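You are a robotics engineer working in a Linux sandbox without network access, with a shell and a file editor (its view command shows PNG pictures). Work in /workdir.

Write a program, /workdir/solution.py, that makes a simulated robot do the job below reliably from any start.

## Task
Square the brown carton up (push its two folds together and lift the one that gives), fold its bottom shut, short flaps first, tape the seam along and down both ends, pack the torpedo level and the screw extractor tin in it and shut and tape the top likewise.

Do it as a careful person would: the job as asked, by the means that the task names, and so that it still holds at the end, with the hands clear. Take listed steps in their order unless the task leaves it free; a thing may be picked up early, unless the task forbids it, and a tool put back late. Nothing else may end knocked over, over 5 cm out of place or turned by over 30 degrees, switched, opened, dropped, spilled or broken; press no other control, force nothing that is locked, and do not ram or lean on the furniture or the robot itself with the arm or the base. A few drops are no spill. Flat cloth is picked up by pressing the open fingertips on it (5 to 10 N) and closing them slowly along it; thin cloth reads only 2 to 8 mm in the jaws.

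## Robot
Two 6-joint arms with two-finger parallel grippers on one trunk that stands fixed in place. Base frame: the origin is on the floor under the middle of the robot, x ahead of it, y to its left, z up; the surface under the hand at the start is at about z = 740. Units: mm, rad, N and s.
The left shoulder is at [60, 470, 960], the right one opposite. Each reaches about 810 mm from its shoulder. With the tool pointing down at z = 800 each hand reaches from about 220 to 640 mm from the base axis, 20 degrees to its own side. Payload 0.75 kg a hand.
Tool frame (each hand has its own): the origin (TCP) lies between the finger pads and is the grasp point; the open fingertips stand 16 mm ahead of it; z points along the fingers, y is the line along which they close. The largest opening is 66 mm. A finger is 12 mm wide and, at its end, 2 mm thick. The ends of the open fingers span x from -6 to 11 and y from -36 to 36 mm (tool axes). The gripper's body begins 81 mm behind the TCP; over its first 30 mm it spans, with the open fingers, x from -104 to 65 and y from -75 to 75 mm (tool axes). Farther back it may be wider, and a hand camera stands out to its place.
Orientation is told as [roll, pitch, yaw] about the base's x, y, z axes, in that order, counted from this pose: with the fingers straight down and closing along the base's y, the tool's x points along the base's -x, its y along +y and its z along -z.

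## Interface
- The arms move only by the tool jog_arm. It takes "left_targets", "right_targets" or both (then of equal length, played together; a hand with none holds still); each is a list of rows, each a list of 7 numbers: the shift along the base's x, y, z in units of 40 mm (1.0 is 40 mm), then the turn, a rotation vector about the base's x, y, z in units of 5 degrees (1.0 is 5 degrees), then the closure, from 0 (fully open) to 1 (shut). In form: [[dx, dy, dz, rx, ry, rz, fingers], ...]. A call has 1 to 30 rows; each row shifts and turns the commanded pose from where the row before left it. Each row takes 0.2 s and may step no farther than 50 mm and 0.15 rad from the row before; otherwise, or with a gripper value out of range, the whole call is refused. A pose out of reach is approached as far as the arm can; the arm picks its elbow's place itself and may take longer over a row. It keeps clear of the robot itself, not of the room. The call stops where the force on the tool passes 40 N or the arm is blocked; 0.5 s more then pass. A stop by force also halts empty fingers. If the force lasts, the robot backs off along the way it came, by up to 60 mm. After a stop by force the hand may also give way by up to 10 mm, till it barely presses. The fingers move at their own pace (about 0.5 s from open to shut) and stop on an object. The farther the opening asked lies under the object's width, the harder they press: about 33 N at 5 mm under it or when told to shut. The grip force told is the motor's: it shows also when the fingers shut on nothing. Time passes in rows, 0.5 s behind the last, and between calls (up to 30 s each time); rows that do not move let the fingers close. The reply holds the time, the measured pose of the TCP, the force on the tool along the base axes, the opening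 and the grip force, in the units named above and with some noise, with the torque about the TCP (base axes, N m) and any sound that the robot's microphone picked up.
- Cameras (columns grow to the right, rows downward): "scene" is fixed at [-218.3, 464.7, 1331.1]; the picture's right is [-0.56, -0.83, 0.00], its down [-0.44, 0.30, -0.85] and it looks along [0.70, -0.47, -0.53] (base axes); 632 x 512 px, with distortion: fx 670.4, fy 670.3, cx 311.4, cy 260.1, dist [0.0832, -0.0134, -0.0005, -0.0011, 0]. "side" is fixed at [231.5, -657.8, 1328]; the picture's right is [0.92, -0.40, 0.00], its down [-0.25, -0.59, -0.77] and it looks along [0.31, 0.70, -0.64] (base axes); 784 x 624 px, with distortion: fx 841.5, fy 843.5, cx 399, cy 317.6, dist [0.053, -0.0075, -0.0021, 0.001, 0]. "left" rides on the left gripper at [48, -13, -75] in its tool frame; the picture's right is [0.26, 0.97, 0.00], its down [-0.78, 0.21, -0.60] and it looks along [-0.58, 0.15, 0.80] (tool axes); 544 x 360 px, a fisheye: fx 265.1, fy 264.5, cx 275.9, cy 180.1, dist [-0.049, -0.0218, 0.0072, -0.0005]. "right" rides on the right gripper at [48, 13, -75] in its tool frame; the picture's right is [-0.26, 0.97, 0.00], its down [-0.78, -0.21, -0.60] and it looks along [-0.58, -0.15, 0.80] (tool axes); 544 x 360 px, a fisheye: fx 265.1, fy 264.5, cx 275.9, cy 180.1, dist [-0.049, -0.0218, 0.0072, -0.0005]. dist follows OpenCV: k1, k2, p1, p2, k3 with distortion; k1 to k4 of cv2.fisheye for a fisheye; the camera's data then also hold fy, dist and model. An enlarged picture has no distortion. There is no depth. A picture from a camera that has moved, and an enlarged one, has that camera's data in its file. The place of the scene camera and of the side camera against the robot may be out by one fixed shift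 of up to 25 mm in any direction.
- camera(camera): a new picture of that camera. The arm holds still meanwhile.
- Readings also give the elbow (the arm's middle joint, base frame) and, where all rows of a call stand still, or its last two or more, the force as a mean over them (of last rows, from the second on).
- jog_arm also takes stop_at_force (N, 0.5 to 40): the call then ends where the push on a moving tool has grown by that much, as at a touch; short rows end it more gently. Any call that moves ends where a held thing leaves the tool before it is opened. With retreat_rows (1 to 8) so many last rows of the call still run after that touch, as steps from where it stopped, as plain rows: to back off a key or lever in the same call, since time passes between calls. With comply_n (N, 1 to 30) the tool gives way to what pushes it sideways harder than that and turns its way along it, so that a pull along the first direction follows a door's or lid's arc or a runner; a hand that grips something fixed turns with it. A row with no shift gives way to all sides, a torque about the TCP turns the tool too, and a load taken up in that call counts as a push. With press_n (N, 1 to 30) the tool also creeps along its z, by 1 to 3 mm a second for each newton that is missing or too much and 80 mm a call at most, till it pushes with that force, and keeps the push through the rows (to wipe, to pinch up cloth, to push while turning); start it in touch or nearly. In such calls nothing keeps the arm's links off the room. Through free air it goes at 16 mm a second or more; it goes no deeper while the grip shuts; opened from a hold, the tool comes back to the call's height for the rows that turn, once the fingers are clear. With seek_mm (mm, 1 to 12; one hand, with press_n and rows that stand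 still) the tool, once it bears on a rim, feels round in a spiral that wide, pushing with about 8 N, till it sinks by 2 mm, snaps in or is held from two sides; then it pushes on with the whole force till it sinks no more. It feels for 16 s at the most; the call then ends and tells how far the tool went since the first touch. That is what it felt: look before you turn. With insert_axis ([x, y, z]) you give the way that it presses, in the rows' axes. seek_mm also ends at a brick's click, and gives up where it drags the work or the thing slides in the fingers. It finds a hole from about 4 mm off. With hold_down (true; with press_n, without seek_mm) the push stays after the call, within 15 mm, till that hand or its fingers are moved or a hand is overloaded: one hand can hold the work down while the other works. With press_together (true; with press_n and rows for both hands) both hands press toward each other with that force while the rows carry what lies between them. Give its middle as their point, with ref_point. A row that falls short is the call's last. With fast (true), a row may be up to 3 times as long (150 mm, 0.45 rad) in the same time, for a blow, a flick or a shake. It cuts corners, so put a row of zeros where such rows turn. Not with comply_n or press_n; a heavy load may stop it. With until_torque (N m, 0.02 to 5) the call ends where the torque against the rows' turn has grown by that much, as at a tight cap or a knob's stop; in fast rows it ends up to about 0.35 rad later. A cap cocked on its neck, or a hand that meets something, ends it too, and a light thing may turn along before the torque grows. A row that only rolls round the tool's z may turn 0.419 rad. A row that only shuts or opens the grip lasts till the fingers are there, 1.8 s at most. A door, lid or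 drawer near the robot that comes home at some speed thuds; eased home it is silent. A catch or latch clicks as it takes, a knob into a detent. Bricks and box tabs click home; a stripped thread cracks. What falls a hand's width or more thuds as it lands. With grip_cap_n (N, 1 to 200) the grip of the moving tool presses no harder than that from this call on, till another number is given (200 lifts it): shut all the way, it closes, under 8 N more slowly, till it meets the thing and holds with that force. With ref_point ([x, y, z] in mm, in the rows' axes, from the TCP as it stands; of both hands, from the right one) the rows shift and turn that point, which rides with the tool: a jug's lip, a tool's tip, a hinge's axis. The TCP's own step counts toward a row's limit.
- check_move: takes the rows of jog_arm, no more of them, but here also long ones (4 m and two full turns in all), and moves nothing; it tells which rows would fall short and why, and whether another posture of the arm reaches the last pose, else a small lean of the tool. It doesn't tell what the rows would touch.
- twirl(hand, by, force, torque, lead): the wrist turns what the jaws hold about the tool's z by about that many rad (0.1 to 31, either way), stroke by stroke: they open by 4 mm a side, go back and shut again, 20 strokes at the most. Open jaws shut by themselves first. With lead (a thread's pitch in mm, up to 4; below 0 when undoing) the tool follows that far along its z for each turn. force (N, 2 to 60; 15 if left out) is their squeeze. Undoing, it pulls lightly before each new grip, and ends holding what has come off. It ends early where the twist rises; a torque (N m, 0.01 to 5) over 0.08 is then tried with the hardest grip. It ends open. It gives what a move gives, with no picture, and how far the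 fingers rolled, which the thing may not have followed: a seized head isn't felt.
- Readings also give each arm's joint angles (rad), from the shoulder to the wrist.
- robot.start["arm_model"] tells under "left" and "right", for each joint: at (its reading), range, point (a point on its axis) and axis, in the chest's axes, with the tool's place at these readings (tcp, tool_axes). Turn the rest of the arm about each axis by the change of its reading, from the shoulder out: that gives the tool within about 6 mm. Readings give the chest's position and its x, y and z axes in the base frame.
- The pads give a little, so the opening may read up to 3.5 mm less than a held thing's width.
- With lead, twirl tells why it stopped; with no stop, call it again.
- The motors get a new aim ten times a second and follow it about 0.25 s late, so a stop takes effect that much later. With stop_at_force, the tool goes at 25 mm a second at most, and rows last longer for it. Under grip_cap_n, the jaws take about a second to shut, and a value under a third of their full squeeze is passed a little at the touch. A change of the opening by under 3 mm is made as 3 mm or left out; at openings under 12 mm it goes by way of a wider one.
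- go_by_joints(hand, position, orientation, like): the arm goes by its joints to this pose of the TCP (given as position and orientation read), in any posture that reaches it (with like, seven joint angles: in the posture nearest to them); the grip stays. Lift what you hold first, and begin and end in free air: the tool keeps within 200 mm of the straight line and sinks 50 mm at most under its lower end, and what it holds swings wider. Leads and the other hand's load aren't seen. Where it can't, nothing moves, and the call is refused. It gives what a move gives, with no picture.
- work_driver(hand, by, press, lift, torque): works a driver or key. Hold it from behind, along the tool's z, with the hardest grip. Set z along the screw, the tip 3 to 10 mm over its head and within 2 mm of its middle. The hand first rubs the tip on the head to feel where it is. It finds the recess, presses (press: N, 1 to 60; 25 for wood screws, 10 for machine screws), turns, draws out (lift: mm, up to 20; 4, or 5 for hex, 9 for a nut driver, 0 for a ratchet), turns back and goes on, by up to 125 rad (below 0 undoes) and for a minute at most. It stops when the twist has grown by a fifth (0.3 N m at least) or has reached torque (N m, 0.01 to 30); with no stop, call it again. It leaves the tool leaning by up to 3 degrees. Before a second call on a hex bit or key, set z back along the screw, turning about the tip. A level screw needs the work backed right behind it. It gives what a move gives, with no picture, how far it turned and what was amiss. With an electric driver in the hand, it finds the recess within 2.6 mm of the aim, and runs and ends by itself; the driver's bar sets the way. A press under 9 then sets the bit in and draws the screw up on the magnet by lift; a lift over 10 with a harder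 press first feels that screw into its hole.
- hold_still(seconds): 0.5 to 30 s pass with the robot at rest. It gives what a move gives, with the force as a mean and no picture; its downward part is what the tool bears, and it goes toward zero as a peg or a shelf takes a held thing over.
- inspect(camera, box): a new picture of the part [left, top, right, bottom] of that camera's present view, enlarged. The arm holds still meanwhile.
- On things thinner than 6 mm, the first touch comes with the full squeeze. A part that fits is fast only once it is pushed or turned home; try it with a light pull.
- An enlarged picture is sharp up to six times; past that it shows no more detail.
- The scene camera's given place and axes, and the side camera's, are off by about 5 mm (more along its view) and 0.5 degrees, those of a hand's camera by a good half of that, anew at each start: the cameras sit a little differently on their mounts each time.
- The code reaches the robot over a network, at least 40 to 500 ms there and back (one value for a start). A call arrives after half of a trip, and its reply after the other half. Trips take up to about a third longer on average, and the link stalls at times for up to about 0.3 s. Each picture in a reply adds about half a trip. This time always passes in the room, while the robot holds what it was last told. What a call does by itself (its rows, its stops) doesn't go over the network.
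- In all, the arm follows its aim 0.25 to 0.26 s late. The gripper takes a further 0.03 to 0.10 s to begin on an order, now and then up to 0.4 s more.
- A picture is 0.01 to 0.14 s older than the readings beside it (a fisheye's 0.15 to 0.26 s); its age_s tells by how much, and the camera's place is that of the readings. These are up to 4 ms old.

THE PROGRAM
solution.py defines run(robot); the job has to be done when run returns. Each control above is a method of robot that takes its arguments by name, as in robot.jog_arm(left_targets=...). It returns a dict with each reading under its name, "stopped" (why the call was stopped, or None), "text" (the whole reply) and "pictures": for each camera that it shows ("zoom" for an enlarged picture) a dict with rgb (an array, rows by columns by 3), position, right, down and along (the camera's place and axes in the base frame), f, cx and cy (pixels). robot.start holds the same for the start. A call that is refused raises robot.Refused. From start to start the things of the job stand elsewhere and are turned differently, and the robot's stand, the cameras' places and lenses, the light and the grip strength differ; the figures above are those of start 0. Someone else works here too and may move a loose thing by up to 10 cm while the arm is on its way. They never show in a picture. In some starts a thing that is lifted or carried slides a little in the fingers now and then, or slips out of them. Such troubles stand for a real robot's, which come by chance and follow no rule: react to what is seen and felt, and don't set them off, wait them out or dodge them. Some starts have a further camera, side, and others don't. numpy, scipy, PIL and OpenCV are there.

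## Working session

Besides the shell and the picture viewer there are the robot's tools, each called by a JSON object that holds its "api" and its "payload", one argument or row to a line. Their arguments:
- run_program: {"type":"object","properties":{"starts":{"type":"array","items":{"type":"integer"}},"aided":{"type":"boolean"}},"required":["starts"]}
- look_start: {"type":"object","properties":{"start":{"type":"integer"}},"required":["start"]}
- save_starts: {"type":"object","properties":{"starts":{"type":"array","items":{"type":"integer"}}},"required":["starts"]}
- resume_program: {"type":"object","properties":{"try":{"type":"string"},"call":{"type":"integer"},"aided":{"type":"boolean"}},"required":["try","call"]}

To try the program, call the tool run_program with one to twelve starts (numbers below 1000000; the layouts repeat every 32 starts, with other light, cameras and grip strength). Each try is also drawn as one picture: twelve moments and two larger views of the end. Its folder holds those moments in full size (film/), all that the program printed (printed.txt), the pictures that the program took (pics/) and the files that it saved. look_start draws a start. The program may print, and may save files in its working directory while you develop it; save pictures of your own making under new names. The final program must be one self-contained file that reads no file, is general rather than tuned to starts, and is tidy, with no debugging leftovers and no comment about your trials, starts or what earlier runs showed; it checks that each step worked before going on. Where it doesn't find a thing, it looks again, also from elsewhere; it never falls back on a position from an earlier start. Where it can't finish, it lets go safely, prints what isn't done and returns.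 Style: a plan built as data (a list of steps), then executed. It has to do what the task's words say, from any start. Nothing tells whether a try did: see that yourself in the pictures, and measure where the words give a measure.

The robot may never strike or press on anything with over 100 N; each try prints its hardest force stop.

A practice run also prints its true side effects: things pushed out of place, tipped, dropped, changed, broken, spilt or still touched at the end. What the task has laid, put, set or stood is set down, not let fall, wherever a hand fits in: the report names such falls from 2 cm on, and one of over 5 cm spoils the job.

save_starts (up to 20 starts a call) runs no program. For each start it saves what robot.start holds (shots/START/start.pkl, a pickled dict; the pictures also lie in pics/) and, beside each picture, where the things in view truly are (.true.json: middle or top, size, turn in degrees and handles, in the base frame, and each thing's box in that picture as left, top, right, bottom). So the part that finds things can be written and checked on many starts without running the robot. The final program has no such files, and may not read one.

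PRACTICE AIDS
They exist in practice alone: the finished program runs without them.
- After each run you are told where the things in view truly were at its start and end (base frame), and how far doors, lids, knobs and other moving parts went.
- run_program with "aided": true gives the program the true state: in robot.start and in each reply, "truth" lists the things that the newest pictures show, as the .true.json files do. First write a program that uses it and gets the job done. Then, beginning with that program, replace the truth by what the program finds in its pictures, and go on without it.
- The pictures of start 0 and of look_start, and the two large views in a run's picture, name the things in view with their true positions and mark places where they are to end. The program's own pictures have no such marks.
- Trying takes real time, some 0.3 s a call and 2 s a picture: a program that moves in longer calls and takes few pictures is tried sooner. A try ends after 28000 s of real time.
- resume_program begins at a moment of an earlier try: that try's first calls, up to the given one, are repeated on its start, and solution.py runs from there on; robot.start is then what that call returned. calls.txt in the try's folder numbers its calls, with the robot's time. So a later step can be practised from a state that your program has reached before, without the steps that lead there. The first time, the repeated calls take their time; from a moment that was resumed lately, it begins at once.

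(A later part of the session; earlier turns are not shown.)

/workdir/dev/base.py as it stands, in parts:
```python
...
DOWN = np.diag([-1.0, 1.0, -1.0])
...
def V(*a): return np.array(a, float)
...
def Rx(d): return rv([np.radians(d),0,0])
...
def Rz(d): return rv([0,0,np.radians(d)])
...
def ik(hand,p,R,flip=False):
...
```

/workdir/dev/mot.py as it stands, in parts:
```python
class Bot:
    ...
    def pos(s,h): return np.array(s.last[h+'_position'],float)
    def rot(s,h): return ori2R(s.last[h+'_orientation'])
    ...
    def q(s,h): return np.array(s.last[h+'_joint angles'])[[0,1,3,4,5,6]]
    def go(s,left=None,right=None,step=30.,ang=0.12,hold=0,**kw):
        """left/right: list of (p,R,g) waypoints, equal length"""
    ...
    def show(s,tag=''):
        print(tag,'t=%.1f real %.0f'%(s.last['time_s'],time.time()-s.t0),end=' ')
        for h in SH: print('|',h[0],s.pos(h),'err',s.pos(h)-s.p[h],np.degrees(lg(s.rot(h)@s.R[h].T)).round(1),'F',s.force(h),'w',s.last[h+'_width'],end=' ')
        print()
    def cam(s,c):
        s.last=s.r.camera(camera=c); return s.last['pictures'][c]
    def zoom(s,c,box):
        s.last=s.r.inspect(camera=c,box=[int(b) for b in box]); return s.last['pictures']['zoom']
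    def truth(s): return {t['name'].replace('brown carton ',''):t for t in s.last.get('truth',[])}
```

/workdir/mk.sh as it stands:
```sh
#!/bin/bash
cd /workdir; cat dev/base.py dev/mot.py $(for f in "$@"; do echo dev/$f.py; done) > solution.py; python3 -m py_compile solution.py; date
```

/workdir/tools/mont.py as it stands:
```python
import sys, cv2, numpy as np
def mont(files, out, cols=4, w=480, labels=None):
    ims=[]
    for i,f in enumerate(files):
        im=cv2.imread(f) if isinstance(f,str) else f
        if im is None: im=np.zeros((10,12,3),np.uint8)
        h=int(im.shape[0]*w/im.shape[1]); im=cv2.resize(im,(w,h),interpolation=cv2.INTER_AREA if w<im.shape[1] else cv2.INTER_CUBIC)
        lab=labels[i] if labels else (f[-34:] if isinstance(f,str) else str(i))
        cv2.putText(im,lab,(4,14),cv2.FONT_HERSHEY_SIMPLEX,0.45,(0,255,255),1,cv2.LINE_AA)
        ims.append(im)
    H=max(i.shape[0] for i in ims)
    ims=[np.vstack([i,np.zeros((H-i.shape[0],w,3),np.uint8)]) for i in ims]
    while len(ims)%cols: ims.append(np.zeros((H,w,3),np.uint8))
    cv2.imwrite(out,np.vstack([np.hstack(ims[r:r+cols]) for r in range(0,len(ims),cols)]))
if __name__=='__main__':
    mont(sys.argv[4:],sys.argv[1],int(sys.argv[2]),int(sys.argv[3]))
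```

{"api": "run_program", "payload": {
  "starts": [1],
  "aided": true
}}

```text
start 1: the program crashed; ended at 20 s after 18 calls; force stops 0; side effects: none; picture: runs/004_start1/film.png
truly, at the start (base frame, mm): brown carton middle [370.0, -115.0, 742.0], turned -90.0 degrees; torpedo level middle [346.0, 59.0, 759.0], turned 152.0 degrees; brown carton inside top [325.0, -115.0, 828.0], turned -90.0 degrees; screw extractor tin middle [469.0, 207.0, 755.0], turned -39.0 degrees; brown carton back wall middle [370.0, -285.0, 752.0], turned to 178.0 degrees (shut 90.0, open 0.0); brown carton back bottom flap middle [276.0, -285.0, 752.0], turned to 0.0 degrees (shut 90.0, open 0.0); brown carton right wall middle [370.0, -320.0, 745.0], turned to 2.0 degrees (shut 90.0, open 0.0); brown carton left wall middle [370.0, -80.0, 749.0], turned to 2.0 degrees (shut 90.0, open 0.0); brown carton right bottom flap middle [280.0, -320.0, 745.0], turned to -0.0 degrees (shut 90.0, open 0.0); brown carton back top flap middle [464.0, -285.0, 752.0], turned to 0.0 degrees (shut 90.0, open 0.0); brown carton left bottom flap middle [280.0, -80.0, 749.0], turned to 0.0 degrees (shut 90.0, open 0.0); brown carton front bottom flap middle [276.0, -115.0, 742.0], turned to 0.0 degrees (shut 90.0, open 0.0); brown carton right top flap middle [460.0, -320.0, 745.0], turned to -0.0 degrees (shut 90.0, open 0.0); brown carton left top flap middle [460.0, -80.0, 749.0], turned to 0.0 degrees (shut 90.0, open 0.0); brown carton front top flap middle [464.0, -115.0, 742.0], turned to 0.0 degrees (shut 90.0, open 0.0); red tape gun middle [414.0, -563.0, 769.0], turned 5.0 degrees
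truly, at the end (base frame, mm): brown carton middle [370.0, -115.0, 742.0], turned -90.0 degrees; torpedo level middle [346.0, 59.0, 759.0], turned 152.0 degrees; brown carton inside top [325.0, -115.0, 828.0], turned -90.0 degrees; screw extractor tin middle [469.0, 207.0, 755.0], turned -39.0 degrees; red tape gun middle [414.0, -563.0, 769.0], turned 5.0 degrees; brown carton left wall middle [370.0, -80.0, 749.0], turned to 2.0 degrees (shut 90.0, open 0.0); brown carton left bottom flap middle [280.0, -80.0, 749.0], turned to 0.0 degrees (shut 90.0, open 0.0); brown carton left top flap middle [460.0, -80.0, 749.0], turned to 0.0 degrees (shut 90.0, open 0.0); brown carton front bottom flap middle [276.0, -115.0, 742.0], turned to 0.0 degrees (shut 90.0, open 0.0); brown carton front top flap middle [464.0, -115.0, 742.0], turned to 0.0 degrees (shut 90.0, open 0.0); brown carton back top flap middle [464.0, -285.0, 752.0], turned to 0.0 degrees (shut 90.0, open 0.0); brown carton back wall middle [370.0, -285.0, 752.0], turned to 178.0 degrees (shut 90.0, open 0.0)
truly, parts that move: brown carton back wall turns from 90 (shut) to 0 (open) degrees: 178 at the start, 178 to 178 on the way, 178 at the end; brown carton back bottom flap turns from 90 (shut) to 0 (open) degrees: 0 at the start, 0 to 0 on the way, 0 at the end; brown carton right wall turns from 90 (shut) to 0 (open) degrees: 2 at the start, 2 to 2 on the way, 2 at the end; brown carton left wall turns from 90 (shut) to 0 (open) degrees: 2 at the start, 2 to 2 on the way, 2 at the end; brown carton right bottom flap turns from 90 (shut) to 0 (open) degrees: -0 at the start, -0 to -0 on the way, -0 at the end; brown carton back top flap turns from 90 (shut) to 0 (open) degrees: 0 at the start, 0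 to 0 on the way, 0 at the end; brown carton left bottom flap turns from 90 (shut) to 0 (open) degrees: 0 at the start, 0 to 0 on the way, 0 at the end; brown carton front bottom flap turns from 90 (shut) to 0 (open) degrees: 0 at the start, 0 to 0 on the way, 0 at the end
[0. 0. 0.] F [-2.3  4.7 -1.3] w 66.0 | r [ 377.  -497.9 1005. ] err [-3.   2.1  5. ] [0.4 0.1 0.2] F [-6.4  1.1 -0.6] w 66.0 
time_s: 2.6
left_position: [335.8, 110.6, 983.4]
left_orientation: [0.01, 0.009, -0.002]
left_force: [-2.3, 4.7, -1.3]
left_moment: [-0.24, -0.07, 0.0]
left_width: 66.0
left_grasp_force: 0.1
left_joint angles: [0.916, 0.349, 0.0, 1.351, 0.0, 1.457, 0.915]
left_elbow: [156.1, 343.9, 1221.7]
right_position: [377.0, -497.9, 1005.0]
right_orientation: [0.007, 0.002, 0.004]
right_force: [-6.4, 1.1, -0.6]
right_moment: [-0.06, 0.29, 0.02]
right_width: 66.0
right_grasp_force: 0.1
right_joint angles: [-0.093, -0.115, 0.0, 1.888, 0.007, 1.372, -0.098]
right_elbow: [84.9, -472.1, 1264.8]
right joints allow a turn about the tool's z of: [3.142, -2.967]
chest position: [0.1, 0.2, 960.1]
chest axes: [[1.0, 0.0, 0.0], [0.0, 1.0, 0.0], [0.0, 0.0, 1.0]]
 t=4.0 real 4 | l [335.8 110.5 983.4] err [ 0.  -0.2  0.2] [0. 0. 0.] F [-1.8  4.2 -1.2] w 66.0 | r [ 397.4 -560.6  963. ] err [-2.6  2.4  3. ] [ 1.  -0.4 -0.3] F [-14.    3.6  -2.6] w 66.0 
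 t=5.7 real 8 | l [335.8 110.5 983.5] err [ 0.  -0.2  0.3] [0. 0. 0.] F [-2.3  2.8 -0.8] w 66.0 | r [ 495.1 -564.4  882.5] err [-4.9 -1.4  2.5] [ 0.8 -0.1 -0.3] F [-20.9   3.1  -1.1] w 66.0 
 t=7.7 real 12 | l [335.8 110.4 983.6] err [ 0.  -0.3  0.4] [0. 0. 0.] F [-0.9  2.8 -1.2] w 66.0 | r [ 329.7 -559.9  896.9] err [-0.3  3.1 -3.1] [ 1.1  1.  -0.4] F [13.4 -1.7 -2.1] w 66.0 
 t=11.2 real 16 | l [335.8 110.3 983.6] err [ 0.  -0.4  0.4] [0. 0. 0.] F [-2.   1.9 -1.2] w 66.0 | r [ 442.7 -500.1  890.4] err [-7.3 -0.1 -9.6] [-0.2  2.   0.3] F [-1.3  0.  -6. ] w 66.0 
 t=20.0 real 28 | l [335.9 110.5 983.7] err [ 0.1 -0.2  0.5] [ 0.1 -0.  -0. ] F [-0.3  0.9 -1.1] w 66.0 | r [ 528.3 -660.7  803.8] err [-1.7 -0.7  3.8] [0.9 0.4 0.1] F [ 4.1 -2.8  5.7] w 66.0 
2.21 times; it has an f, cx and cy of its own
Traceback (most recent call last):
  File "solution.py", line 129, in run
    print(b.last['text']); print(b.q('right'), ik('right',b.pos('right'),b.rot('right')))
                                 ~~~^^^^^^^^^
  File "solution.py", line 84, in q
    def q(s,h): return np.array(s.last[h+'_joint angles'])[[0,1,3,4,5,6]]
                                ~~~~~~^^^^^^^^^^^^^^^^^^^
KeyError: 'right_joint angles'
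```

```bash
cd /workdir; R=$(ls -d runs/* | tail -1); echo $R; cut -c1-260 $R/printed.txt | grep -v -E '^(left|right|chest|time)'; python3 tools/mont.py view/a.png 3 640 $(ls $R/pics/*.png | grep -v /000_)
```

```text
runs/004_start1
 t=2.6 real 2 | l [335.8 110.6 983.4] err [ 0.  -0.1  0.2] [0. 0. 0.] F [-2.3  4.7 -1.3] w 66.0 | r [ 377.  -497.9 1005. ] err [-3.   2.1  5. ] [0.4 0.1 0.2] F [-6.4  1.1 -0.6] w 66.0 
 t=4.0 real 4 | l [335.8 110.5 983.4] err [ 0.  -0.2  0.2] [0. 0. 0.] F [-1.8  4.2 -1.2] w 66.0 | r [ 397.4 -560.6  963. ] err [-2.6  2.4  3. ] [ 1.  -0.4 -0.3] F [-14.    3.6  -2.6] w 66.0 
 t=5.7 real 8 | l [335.8 110.5 983.5] err [ 0.  -0.2  0.3] [0. 0. 0.] F [-2.3  2.8 -0.8] w 66.0 | r [ 495.1 -564.4  882.5] err [-4.9 -1.4  2.5] [ 0.8 -0.1 -0.3] F [-20.9   3.1  -1.1] w 66.0 
 t=7.7 real 12 | l [335.8 110.4 983.6] err [ 0.  -0.3  0.4] [0. 0. 0.] F [-0.9  2.8 -1.2] w 66.0 | r [ 329.7 -559.9  896.9] err [-0.3  3.1 -3.1] [ 1.1  1.  -0.4] F [13.4 -1.7 -2.1] w 66.0 
 t=11.2 real 16 | l [335.8 110.3 983.6] err [ 0.  -0.4  0.4] [0. 0. 0.] F [-2.   1.9 -1.2] w 66.0 | r [ 442.7 -500.1  890.4] err [-7.3 -0.1 -9.6] [-0.2  2.   0.3] F [-1.3  0.  -6. ] w 66.0 
 t=20.0 real 28 | l [335.9 110.5 983.7] err [ 0.1 -0.2  0.5] [ 0.1 -0.  -0. ] F [-0.3  0.9 -1.1] w 66.0 | r [ 528.3 -660.7  803.8] err [-1.7 -0.7  3.8] [0.9 0.4 0.1] F [ 4.1 -2.8  5.7] w 66.0 
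2.21 times; it has an f, cx and cy of its own
Traceback (most recent call last):
  File "solution.py", line 129, in run
    print(b.last['text']); print(b.q('right'), ik('right',b.pos('right'),b.rot('right')))
                                 ~~~^^^^^^^^^
  File "solution.py", line 84, in q
    def q(s,h): return np.array(s.last[h+'_joint angles'])[[0,1,3,4,5,6]]
                                ~~~~~~^^^^^^^^^^^^^^^^^^^
KeyError: 'right_joint angles'
```

View /workdir/view/a.png

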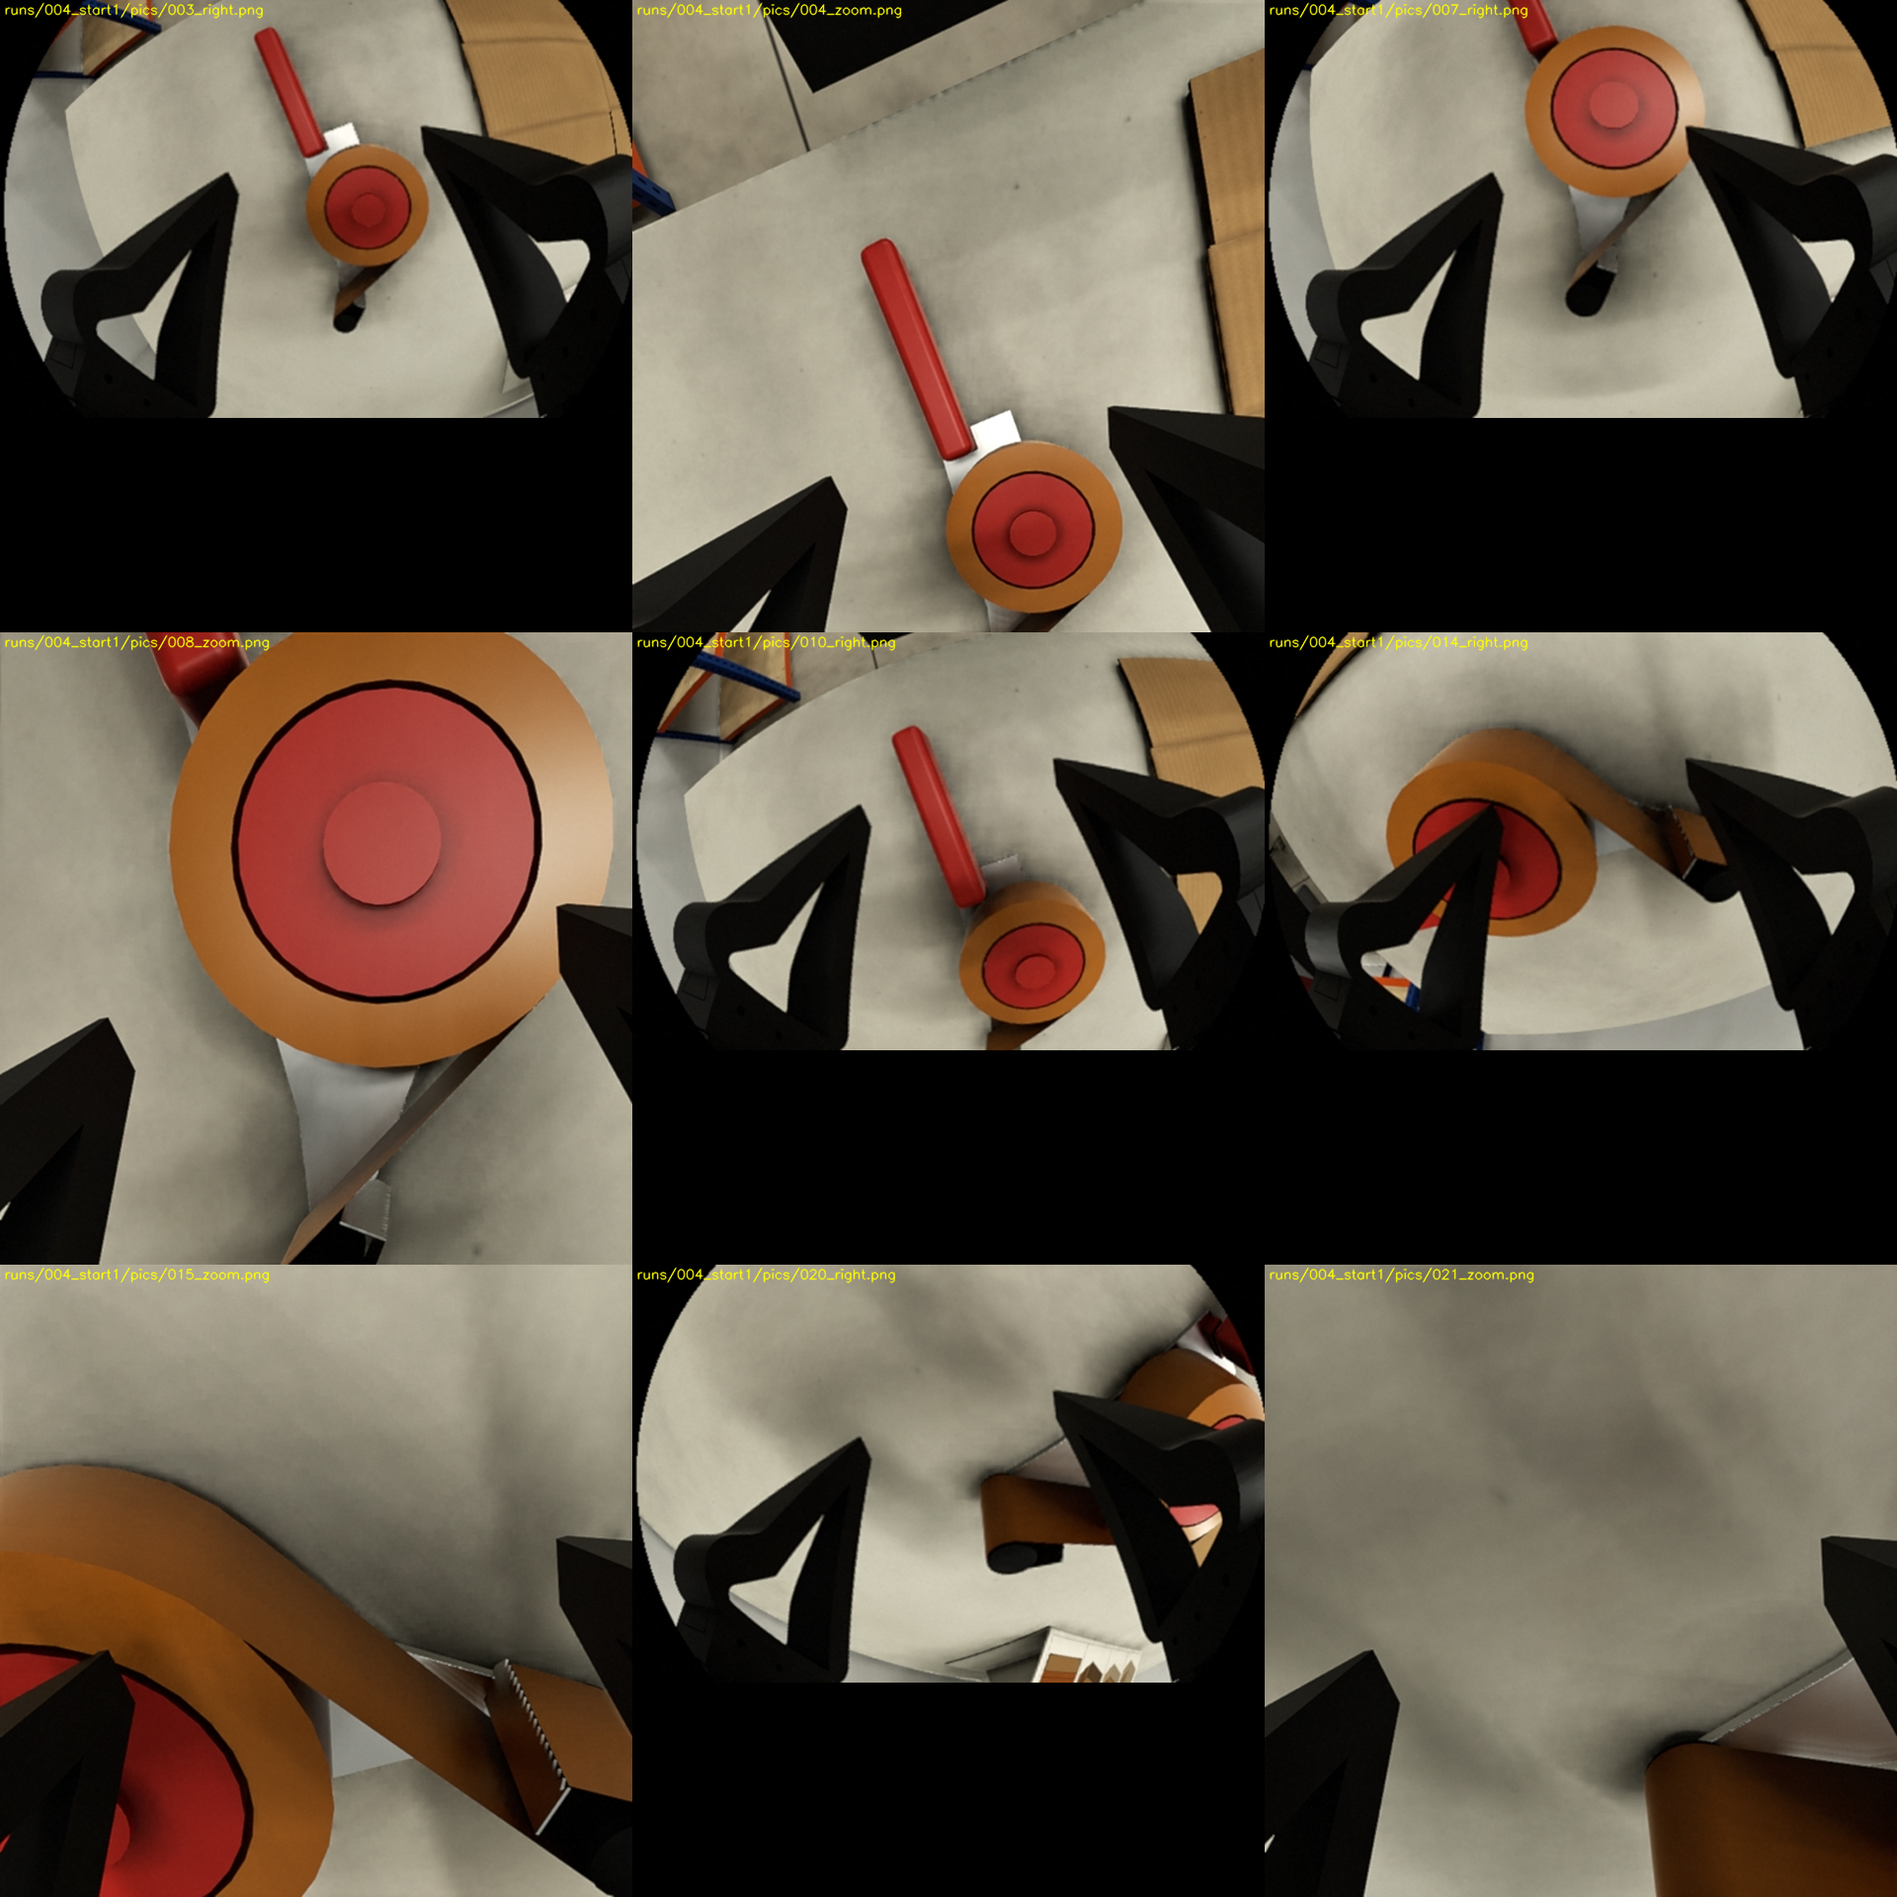

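```bash
cd /workdir; python3 - <<'E'
s=open('dev/mot.py').read()
s=s.replace("s.last=s.r.camera(camera=c); return s.last['pictures'][c]","r=s.r.camera(camera=c); s.last={**s.last,**r}; return r['pictures'][c]")
s=s.replace("s.last=s.r.inspect(camera=c,box=[int(b) for b in box]); return s.last['pictures']['zoom']","r=s.r.inspect(camera=c,box=[int(b) for b in box]); s.last={**s.last,**r}; return r['pictures']['zoom']")
s+='''    def st(s):
        T=s.truth(); c=T.get('brown carton')
        o='   carton %s yaw %s tilt %s'%(c['centre'],c['yaw'],c['tilt']) if c else '   '
        for k,t in T.items():
            if 'now' in t: o+=' %s=%d'%(''.join(w[:2] if i==0 else w[0] for i,w in enumerate(k.split())),t['now'])
        print(o)
'''
open('dev/mot.py','w').write(s)
E
cat > dev/e2.py <<'E'
def run(robot):
    b=Bot(robot)
    x=433; yl=13; yp=yl-240
    RL=Rx(-40)@Rz(-90)@DOWN; RR=Rx(30)@Rz(90)@DOWN
    tl=lambda p:p-16*RL[:,2]
    tr=lambda p:p-16*RR[:,2]
    b.go(left=[(tl(V(x,yl+25,850)),RL,0)],right=[(tr(V(x,yp-195,850)),RR,0)]); b.show()
    print(b.q('left'),ik('left',b.pos('left'),b.rot('left')),b.q('right'),ik('right',b.pos('right'),b.rot('right')))
    b.go(left=[(tl(V(x,yl+25,770)),RL,0)],right=[(tr(V(x,yp-195,770)),RR,0)]); b.show()
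    for z in range(760,738,-3):
        b.go(left=[(tl(V(x,yl+25,z)),RL,0)],right=[(tr(V(x,yp-195,z)),RR,0)]); b.show(z)
    b.cam('left');b.cam('right');b.cam('scene')
    for d in (12,6,0,-3,-6):
        b.go(left=[(tl(V(x,yl+d,744)),RL,0)],right=[(tr(V(x,yp-170-d,744)),RR,0)]); b.show(d); b.st()
    b.cam('left');b.cam('right');b.cam('scene')
    for a in (5,10,20,30,45,60,75,90):
        t=np.radians(a)
        b.go(right=[(tr(V(x,yp-162*np.cos(t),742+162*np.sin(t))),RR,0)],step=10); b.show(a); b.cam('scene'); b.st()
    b.go(right=[(tr(V(x,yp-100,920)),RR,0)],step=10); b.show(a); b.cam('scene'); b.st()
    robot.hold_still(seconds=10); b.cam('scene'); b.st()
E
./mk.sh e2
cat > last.sh <<'E'
#!/bin/bash
# usage: last.sh [cols] [w] [glob]
cd /workdir; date; R=$(ls -d runs/* | sort -V | tail -1); echo $R; cut -c1-230 $R/printed.txt | tail -${N:-70}
if [ -n "$1" ]; then python3 tools/mont.py view/a.png $1 $2 $(ls $R/pics/*${3}*.png | grep -v /000_); fi
E
chmod +x last.sh
```

```text
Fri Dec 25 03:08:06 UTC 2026
```

{"api": "run_program", "payload": {
  "starts": [11],
  "aided": true
}}

```text
start 11: the program ran to its end; ended at 55 s after 41 calls; force stops 0; side effects: none; picture: runs/005_start11/film.png
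truly, at the start (base frame, mm): brown carton middle [433.0, -107.0, 742.0], turned -90.0 degrees; torpedo level middle [401.0, 202.0, 759.0], turned -78.0 degrees; brown carton inside top [389.0, -107.0, 828.0], turned -90.0 degrees; screw extractor tin middle [536.0, 162.0, 755.0], turned 58.0 degrees; brown carton front bottom flap middle [339.0, -107.0, 742.0], turned to 0.0 degrees (shut 90.0, open 0.0); brown carton left bottom flap middle [343.0, -72.0, 749.0], turned to 0.0 degrees (shut 90.0, open 0.0); brown carton back bottom flap middle [340.0, -277.0, 752.0], turned to 0.0 degrees (shut 90.0, open 0.0); brown carton left wall middle [433.0, -72.0, 749.0], turned to 2.0 degrees (shut 90.0, open 0.0); brown carton back wall middle [433.0, -277.0, 752.0], turned to 178.0 degrees (shut 90.0, open 0.0); brown carton right bottom flap middle [344.0, -312.0, 745.0], turned to -0.0 degrees (shut 90.0, open 0.0); brown carton right wall middle [434.0, -312.0, 745.0], turned to 2.0 degrees (shut 90.0, open 0.0); brown carton left top flap middle [523.0, -72.0, 749.0], turned to 0.0 degrees (shut 90.0, open 0.0); brown carton front top flap middle [527.0, -107.0, 742.0], turned to 0.0 degrees (shut 90.0, open 0.0); brown carton back top flap middle [527.0, -277.0, 752.0], turned to 0.0 degrees (shut 90.0, open 0.0); brown carton right top flap middle [523.0, -312.0, 745.0], turned to -0.0 degrees (shut 90.0, open 0.0)
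truly, at the end (base frame, mm): brown carton middle [426.0, -115.0, 742.0], turned -92.0 degrees; torpedo level middle [401.0, 202.0, 759.0], turned -78.0 degrees; brown carton inside top [382.0, -113.0, 828.0], turned -92.0 degrees; screw extractor tin middle [536.0, 162.0, 755.0], turned 58.0 degrees; brown carton left wall middle [428.0, -71.0, 781.0], turned to 25.1 degrees (shut 90.0, open 0.0); brown carton back wall middle [420.0, -269.0, 818.0], turned to 154.9 degrees (shut 90.0, open 0.0); brown carton left bottom flap middle [338.0, -68.0, 781.0], turned to 0.0 degrees (shut 90.0, open 0.0); brown carton left top flap middle [518.0, -75.0, 781.0], turned to 0.0 degrees (shut 90.0, open 0.0); brown carton right wall middle [418.0, -313.0, 778.0], turned to 25.1 degrees (shut 90.0, open 0.0); brown carton back top flap middle [514.0, -272.0, 818.0], turned to 0.0 degrees (shut 90.0, open 0.0); brown carton back bottom flap middle [326.0, -265.0, 818.0], turned to 0.0 degrees (shut 90.0, open 0.0); brown carton front bottom flap middle [332.0, -111.0, 742.0], turned to 0.0 degrees (shut 90.0, open 0.0); brown carton front top flap middle [520.0, -119.0, 742.0], turned to 0.3 degrees (shut 90.0, open 0.0); brown carton right top flap middle [508.0, -316.0, 778.0], turned to 0.0 degrees (shut 90.0, open 0.0); brown carton right bottom flap middle [329.0, -309.0, 778.0], turned to -0.0 degrees (shut 90.0, open 0.0); red tape gun middle [464.0, -523.0, 769.0], turned 2.0 degrees
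truly, parts that move: brown carton front bottom flap turns from 90 (shut) to 0 (open) degrees: 0 at the start, 0 to 0 on the way, 0 at the end; brown carton left bottom flap turns from 90 (shut) to 0 (open) degrees: 0 at the start, 0 to 0 on the way, 0 at the end; brown carton back bottom flap turns from 90 (shut) to 0 (open) degrees: 0 at the start, 0 to 0 on the way, 0 at the end; brown carton left wall turns from 90 (shut) to 0 (open) degrees: 2 at the start, 2 to 87.4 on the way, 25.1 at the end; brown carton back wall turns from 90 (shut) to 0 (open) degrees: 178 at the start, 92.6 to 178 on the way, 154.9 at the end; brown carton right bottom flap turns from 90 (shut) to 0 (open) degrees: -0 at the start, -0 to -0 on the way, -0 at the end; brown carton right wall turns from 90 (shut) to 0 (open) degrees: 2 at the start, 2 to 87.4 on the way, 25.1 at the end; brown carton left top flap turns from 90 (shut) to 0 (open) degrees: 0 at the start, 0 to 0 on the way, 0 at the end
rtf=0 batf=0 babf=0 frbf=0
20 t=27.4 real 45 | l [440.1  29.3 761.7] err [ 7.1  12.02  5.44] [-0.4  1.4  0.7] F [-7.4 17.9 12.6] w 65.3 | r [ 429.3 -402.8  802.2] err [ -3.7  -15.57  -9.06] [ 0.1  2.9 -2.2] F [  4.9 -14.4  -8. ] w 66.0 
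   carton [430.0, -104.0, 752.0] yaw -91.0 tilt 5 lew=2 riw=2 letf=0 ritf=0 baw=178 lebf=0 ribf=0 frtf=0 batf=0 frbf=0 babf=0
30 t=29.3 real 48 | l [440.1  29.3 761.7] err [ 7.1  12.02  5.44] [-0.4  1.4  0.7] F [-7.2 16.1 12.3] w 65.1 | r [ 428.5 -391.4  828.1] err [ -4.5  -16.1   -8.76] [ 0.   3.  -2.1] F [ -2.2 -13.   -4.7] w 66.0 
   carton [430.0, -105.0, 742.0] yaw -92.0 tilt 0 lew=23 riw=23 letf=0 lebf=0 baw=156 ritf=0 ribf=0 batf=0 frtf=0 babf=0 frbf=0
45 t=31.7 real 53 | l [440.2  29.3 761.7] err [ 7.2  12.02  5.44] [-0.4  1.4  0.7] F [-6.8 16.9 12.1] w 65.1 | r [ 433.8 -367.2  867.6] err [  0.8  -17.65  -2.81] [ 0.1  2.2 -2.2] F [ -1.7 -14.    0.2] w 66.0 
   carton [430.0, -106.0, 742.0] yaw -92.0 tilt 0 lew=39 riw=39 letf=0 lebf=0 baw=140 ritf=0 ribf=0 batf=0 frtf=0 frbf=0 babf=0
60 t=34.1 real 57 | l [440.2  29.2 761.7] err [ 7.2  11.92  5.44] [-0.4  1.4  0.7] F [-5.9 17.1 13.1] w 65.3 | r [ 437.5 -331.5  900.6] err [  4.5  -15.5    4.45] [ 0.4  0.8 -2. ] F [ -2.9 -13.4   8. ] w 66.0 
   carton [430.0, -107.0, 742.0] yaw -91.0 tilt 0 lew=56 riw=56 letf=0 lebf=0 ritf=0 baw=123 ribf=0 batf=0 frtf=0 frbf=0 babf=0
75 t=36.5 real 62 | l [441.2  29.8 761.5] err [ 8.2  12.52  5.24] [-0.4  1.1  0.6] F [-3.4 15.4 10.1] w 66.0 | r [ 438.2 -286.8  922.9] err [ 5.2  -9.87 10.56] [ 1.2 -0.  -1.4] F [ 0.6 -9.2 13.1] w 66.0 
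   carton [430.0, -107.0, 742.0] yaw -91.0 tilt 0 lew=73 riw=73 letf=0 lebf=0 ritf=0 baw=106 ribf=0 batf=0 frtf=0 frbf=0 babf=0
90 t=38.9 real 66 | l [440.2  28.4 761.7] err [ 7.2  11.12  5.44] [-0.3  0.9  0.3] F [-4.5 14.   8.2] w 66.0 | r [ 436.8 -249.6  930.8] err [  3.8  -14.6   12.94] [ 0.8 -0.1 -0.9] F [-10.4 -16.   13.4] w 65.6 
   carton [428.0, -110.0, 742.0] yaw -92.0 tilt 0 lew=87 riw=87 letf=0 lebf=0 ritf=0 baw=92 ribf=0 batf=0 frtf=0 frbf=0 babf=0
90 t=42.5 real 72 | l [433.9  22.4 761.8] err [0.9  5.12 5.54] [-0.4  1.  -0.5] F [-5.2  7.5  7.3] w 66.0 | r [ 430.5 -334.3  926.2] err [-2.5   0.7  -7.66] [0.6 2.8 0.3] F [11.5  3.  -3.8] w 66.0 
   carton [426.0, -115.0, 742.0] yaw -92.0 tilt 0 lew=25 baw=154 lebf=0 letf=0 riw=25 batf=0 babf=0 frbf=0 frtf=0 ritf=0 ribf=0
   carton [426.0, -115.0, 742.0] yaw -92.0 tilt 0 lew=25 baw=154 lebf=0 letf=0 riw=25 batf=0 babf=0 frbf=0 frtf=0 ritf=0 ribf=0
```

```bash
cd /workdir; ./last.sh 4 420
```

```text
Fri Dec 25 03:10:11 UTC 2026
runs/005_start11
 t=3.8 real 4 | l [429.3  51.9 863.2] err [-3.7   3.62  0.94] [ 0.3  1.4 -0.6] F [-11.    7.7   1.5] w 66.0 | r [ 428.3 -429.2  868.8] err [-4.7   0.8   4.94] [0.7 1.5 0.5] F [-11.7   1.9   1.8] w 66.0 
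[ 0.66  0.6   1.52  0.85  0.77 -1.47] [ 0.66  0.6   1.53  0.85  0.77 -1.47] [-0.16  0.3   1.95  0.59  1.1  -2.07] [-0.16  0.3   1.95  0.6   1.1  -2.07]
 t=5.3 real 5 | l [430.6  49.8 786.3] err [-2.4   1.52  4.04] [-0.4  1.2 -1. ] F [ 1.  -0.8  4.1] w 66.0 | r [ 432.  -429.8  791.2] err [-1.    0.2   7.34] [0.8 1.1 0.7] F [ 1.1 -0.8  5.3] w 66.0 
760 t=6.5 real 7 | l [430.5  49.8 776.9] err [-2.5   1.52  4.64] [-0.5  1.  -0.9] F [ 1.6 -1.7  4.4] w 66.0 | r [ 432.4 -428.3  783.6] err [-0.6   1.7   9.74] [1.1 0.5 1.2] F [ 0.2  0.7 10.1] w 66.0 
757 t=7.5 real 8 | l [430.1  50.4 773.3] err [-2.9   2.12  4.04] [-0.5  1.2 -1. ] F [1.1 0.5 5. ] w 66.0 | r [ 432.9 -428.2  781.2] err [-0.1   1.8  10.34] [1.1 0.4 1.3] F [1.6 1.9 9.2] w 66.0 
754 t=8.5 real 9 | l [429.8  50.6 769.3] err [-3.2   2.32  3.04] [-0.4  1.3 -0.8] F [-0.7  1.5  4.7] w 66.0 | r [ 432.5 -428.3  778.9] err [-0.5   1.7  11.04] [1.1 0.4 1.2] F [-0.1  0.4 10.7] w 65.8 
751 t=9.6 real 11 | l [429.   51.1 766. ] err [-4.    2.82  2.74] [-0.3  1.4 -0.8] F [-5.1  3.2  5.4] w 66.0 | r [ 432.8 -427.9  777.9] err [-0.2   2.1  13.04] [1.2 0.  1.5] F [-3.5  1.  14.1] w 65.5 
748 t=10.6 real 12 | l [428.5  51.6 762.4] err [-4.5   3.32  2.14] [-0.2  1.6 -0.9] F [-5.2  5.8  4.7] w 66.0 | r [ 433.4 -427.4  776.9] err [ 0.4   2.6  15.04] [ 1.2 -0.3  1.8] F [-6.   1.7 19.1] w 65.3 
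745 t=11.7 real 14 | l [428.8  51.3 761.7] err [-4.2   3.02  4.44] [-0.3  1.5 -0.9] F [-10.2   8.9   9. ] w 65.6 | r [ 434.1 -427.2  775.6] err [ 1.1   2.8  16.74] [ 1.4 -0.7  2.2] F [-10.4   2.7  21.7] w 65.3 
742 t=12.8 real 15 | l [429.6  51.3 761.3] err [-3.4   3.02  7.04] [-0.5  1.4 -0.9] F [-7.3  7.3  9.9] w 65.5 | r [ 434.9 -427.   774.5] err [ 1.9   3.   18.64] [ 1.3 -1.1  2.3] F [-10.    3.1  23.4] w 65.3 
739 t=13.9 real 17 | l [430.   50.9 761.1] err [-3.    2.62  9.84] [-0.7  1.3 -0.9] F [-9.9 10.4 13.9] w 65.1 | r [ 435.5 -427.   773.7] err [ 2.5   3.   20.84] [ 1.4 -1.4  2.5] F [-13.7   3.5  26.8] w 65.1 
12 t=16.4 real 23 | l [434.9  44.5 761.8] err [1.9  9.22 5.54] [-0.4  1.5 -0.1] F [-9.3 10.3  6.3] w 66.0 | r [ 435.1 -419.8  767.3] err [ 2.1  -2.8   9.44] [ 1.  -0.1  1.2] F [ 3.1 -2.5 11.4] w 65.6 
   carton [433.0, -107.0, 742.0] yaw -90.0 tilt 0 riw=2 lew=2 ribf=0 baw=178 ritf=0 lebf=0 letf=0 babf=0 batf=0 frbf=0 frtf=0
6 t=17.5 real 24 | l [436.1  38.9 762. ] err [3.1  9.62 5.74] [-0.4  1.4  0.1] F [-9.2 10.6  7.2] w 65.8 | r [ 434.  -413.4  765.6] err [ 1.   -2.4   7.74] [0.9 0.4 0.7] F [ 3.2 -1.3  5.4] w 66.0 
   carton [433.0, -107.0, 742.0] yaw -90.0 tilt 0 riw=2 lew=2 ribf=0 baw=178 ritf=0 lebf=0 letf=0 babf=0 batf=0 frbf=0 frtf=0
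0 t=18.5 real 26 | l [436.3  33.3 761.8] err [ 3.3  10.02  5.54] [-0.4  1.4  0.1] F [-8.3 12.6  8.6] w 66.0 | r [ 432.5 -407.1  764.3] err [-0.5  -2.1   6.44] [0.8 0.8 0.6] F [ 3.2 -1.1  5.6] w 66.0 
   carton [432.0, -104.0, 742.0] yaw -89.0 tilt 0 riw=2 lew=2 ribf=0 baw=178 letf=0 lebf=0 ritf=0 babf=0 frtf=0 frbf=0 batf=0
-3 t=19.6 real 27 | l [437.6  30.7 762. ] err [ 4.6  10.42  5.74] [-0.4  1.3  0.3] F [-10.4  16.7  10.9] w 65.6 | r [ 432.7 -406.9  763.8] err [-0.3  -4.9   5.94] [0.8 0.9 0.2] F [ 4.5 -4.   5.5] w 66.0 
   carton [432.0, -105.0, 742.0] yaw -89.0 tilt 0 riw=2 lew=2 ribf=0 letf=0 baw=178 lebf=0 ritf=0 babf=0 frtf=0 frbf=0 batf=0
-6 t=20.7 real 29 | l [439.3  29.7 761.8] err [ 6.3  12.42  5.54] [-0.2  1.4  0.6] F [-10.3  17.    9.6] w 65.6 | r [ 433.1 -406.8  763.7] err [ 0.1  -7.8   5.84] [ 0.7  0.9 -0.2] F [ 3.6 -7.4  7.2] w 66.0 
   carton [433.0, -105.0, 742.0] yaw -90.0 tilt 0 riw=2 lew=2 ribf=0 baw=178 letf=0 lebf=0 ritf=0 babf=0 frtf=0 frbf=0 batf=0
5 t=23.6 real 37 | l [439.8  29.4 761.8] err [ 6.8  12.12  5.54] [-0.3  1.3  0.7] F [-7.9 17.2 12. ] w 65.5 | r [ 429.8 -406.2  764.7] err [-3.2  -9.82 -5.28] [ 0.5  2.2 -1.2] F [10.1 -9.6 -5.3] w 66.0 
   carton [433.0, -105.0, 742.0] yaw -90.0 tilt 0 riw=2 lew=2 ribf=0 baw=178 letf=0 lebf=0 ritf=0 babf=0 frtf=0 frbf=0 batf=0
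10 t=25.4 real 41 | l [439.9  29.3 761.8] err [ 6.9  12.02  5.54] [-0.3  1.4  0.7] F [-7.3 17.2 11.9] w 65.5 | r [ 428.4 -405.5  775.7] err [ -4.6  -10.96  -8.29] [ 0.4  2.8 -1.5] F [ 9.8 -9.5 -9.6] w 66.0 
   carton [430.0, -104.0, 745.0] yaw -91.0 tilt 1 lew=2 riw=2 letf=0 baw=178 ritf=0 lebf=0 ribf=0 frtf=0 batf=0 babf=0 frbf=0
20 t=27.4 real 45 | l [440.1  29.3 761.7] err [ 7.1  12.02  5.44] [-0.4  1.4  0.7] F [-7.4 17.9 12.6] w 65.3 | r [ 429.3 -402.8  802.2] err [ -3.7  -15.57  -9.06] [ 0.1  2.9 -2.2] F [  4.9 -14.4  -8. ] w 66.0 
   carton [430.0, -104.0, 752.0] yaw -91.0 tilt 5 lew=2 riw=2 letf=0 ritf=0 baw=178 lebf=0 ribf=0 frtf=0 batf=0 frbf=0 babf=0
30 t=29.3 real 48 | l [440.1  29.3 761.7] err [ 7.1  12.02  5.44] [-0.4  1.4  0.7] F [-7.2 16.1 12.3] w 65.1 | r [ 428.5 -391.4  828.1] err [ -4.5  -16.1   -8.76] [ 0.   3.  -2.1] F [ -2.2 -13.   -4.7] w 66.0 
   carton [430.0, -105.0, 742.0] yaw -92.0 tilt 0 lew=23 riw=23 letf=0 lebf=0 baw=156 ritf=0 ribf=0 batf=0 frtf=0 babf=0 frbf=0
45 t=31.7 real 53 | l [440.2  29.3 761.7] err [ 7.2  12.02  5.44] [-0.4  1.4  0.7] F [-6.8 16.9 12.1] w 65.1 | r [ 433.8 -367.2  867.6] err [  0.8  -17.65  -2.81] [ 0.1  2.2 -2.2] F [ -1.7 -14.    0.2] w 66.0 
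   carton [430.0, -106.0, 742.0] yaw -92.0 tilt 0 lew=39 riw=39 letf=0 lebf=0 baw=140 ritf=0 ribf=0 batf=0 frtf=0 frbf=0 babf=0
60 t=34.1 real 57 | l [440.2  29.2 761.7] err [ 7.2  11.92  5.44] [-0.4  1.4  0.7] F [-5.9 17.1 13.1] w 65.3 | r [ 437.5 -331.5  900.6] err [  4.5  -15.5    4.45] [ 0.4  0.8 -2. ] F [ -2.9 -13.4   8. ] w 66.0 
   carton [430.0, -107.0, 742.0] yaw -91.0 tilt 0 lew=56 riw=56 letf=0 lebf=0 ritf=0 baw=123 ribf=0 batf=0 frtf=0 frbf=0 babf=0
75 t=36.5 real 62 | l [441.2  29.8 761.5] err [ 8.2  12.52  5.24] [-0.4  1.1  0.6] F [-3.4 15.4 10.1] w 66.0 | r [ 438.2 -286.8  922.9] err [ 5.2  -9.87 10.56] [ 1.2 -0.  -1.4] F [ 0.6 -9.2 13.1] w 66.0 
   carton [430.0, -107.0, 742.0] yaw -91.0 tilt 0 lew=73 riw=73 letf=0 lebf=0 ritf=0 baw=106 ribf=0 batf=0 frtf=0 frbf=0 babf=0
90 t=38.9 real 66 | l [440.2  28.4 761.7] err [ 7.2  11.12  5.44] [-0.3  0.9  0.3] F [-4.5 14.   8.2] w 66.0 | r [ 436.8 -249.6  930.8] err [  3.8  -14.6   12.94] [ 0.8 -0.1 -0.9] F [-10.4 -16.   13.4] w 65.6 
   carton [428.0, -110.0, 742.0] yaw -92.0 tilt 0 lew=87 riw=87 letf=0 lebf=0 ritf=0 baw=92 ribf=0 batf=0 frtf=0 frbf=0 babf=0
90 t=42.5 real 72 | l [433.9  22.4 761.8] err [0.9  5.12 5.54] [-0.4  1.  -0.5] F [-5.2  7.5  7.3] w 66.0 | r [ 430.5 -334.3  926.2] err [-2.5   0.7  -7.66] [0.6 2.8 0.3] F [11.5  3.  -3.8] w 66.0 
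   carton [426.0, -115.0, 742.0] yaw -92.0 tilt 0 lew=25 baw=154 lebf=0 letf=0 riw=25 batf=0 babf=0 frbf=0 frtf=0 ritf=0 ribf=0
   carton [426.0, -115.0, 742.0] yaw -92.0 tilt 0 lew=25 baw=154 lebf=0 letf=0 riw=25 batf=0 babf=0 frbf=0 frtf=0 ritf=0 ribf=0
```

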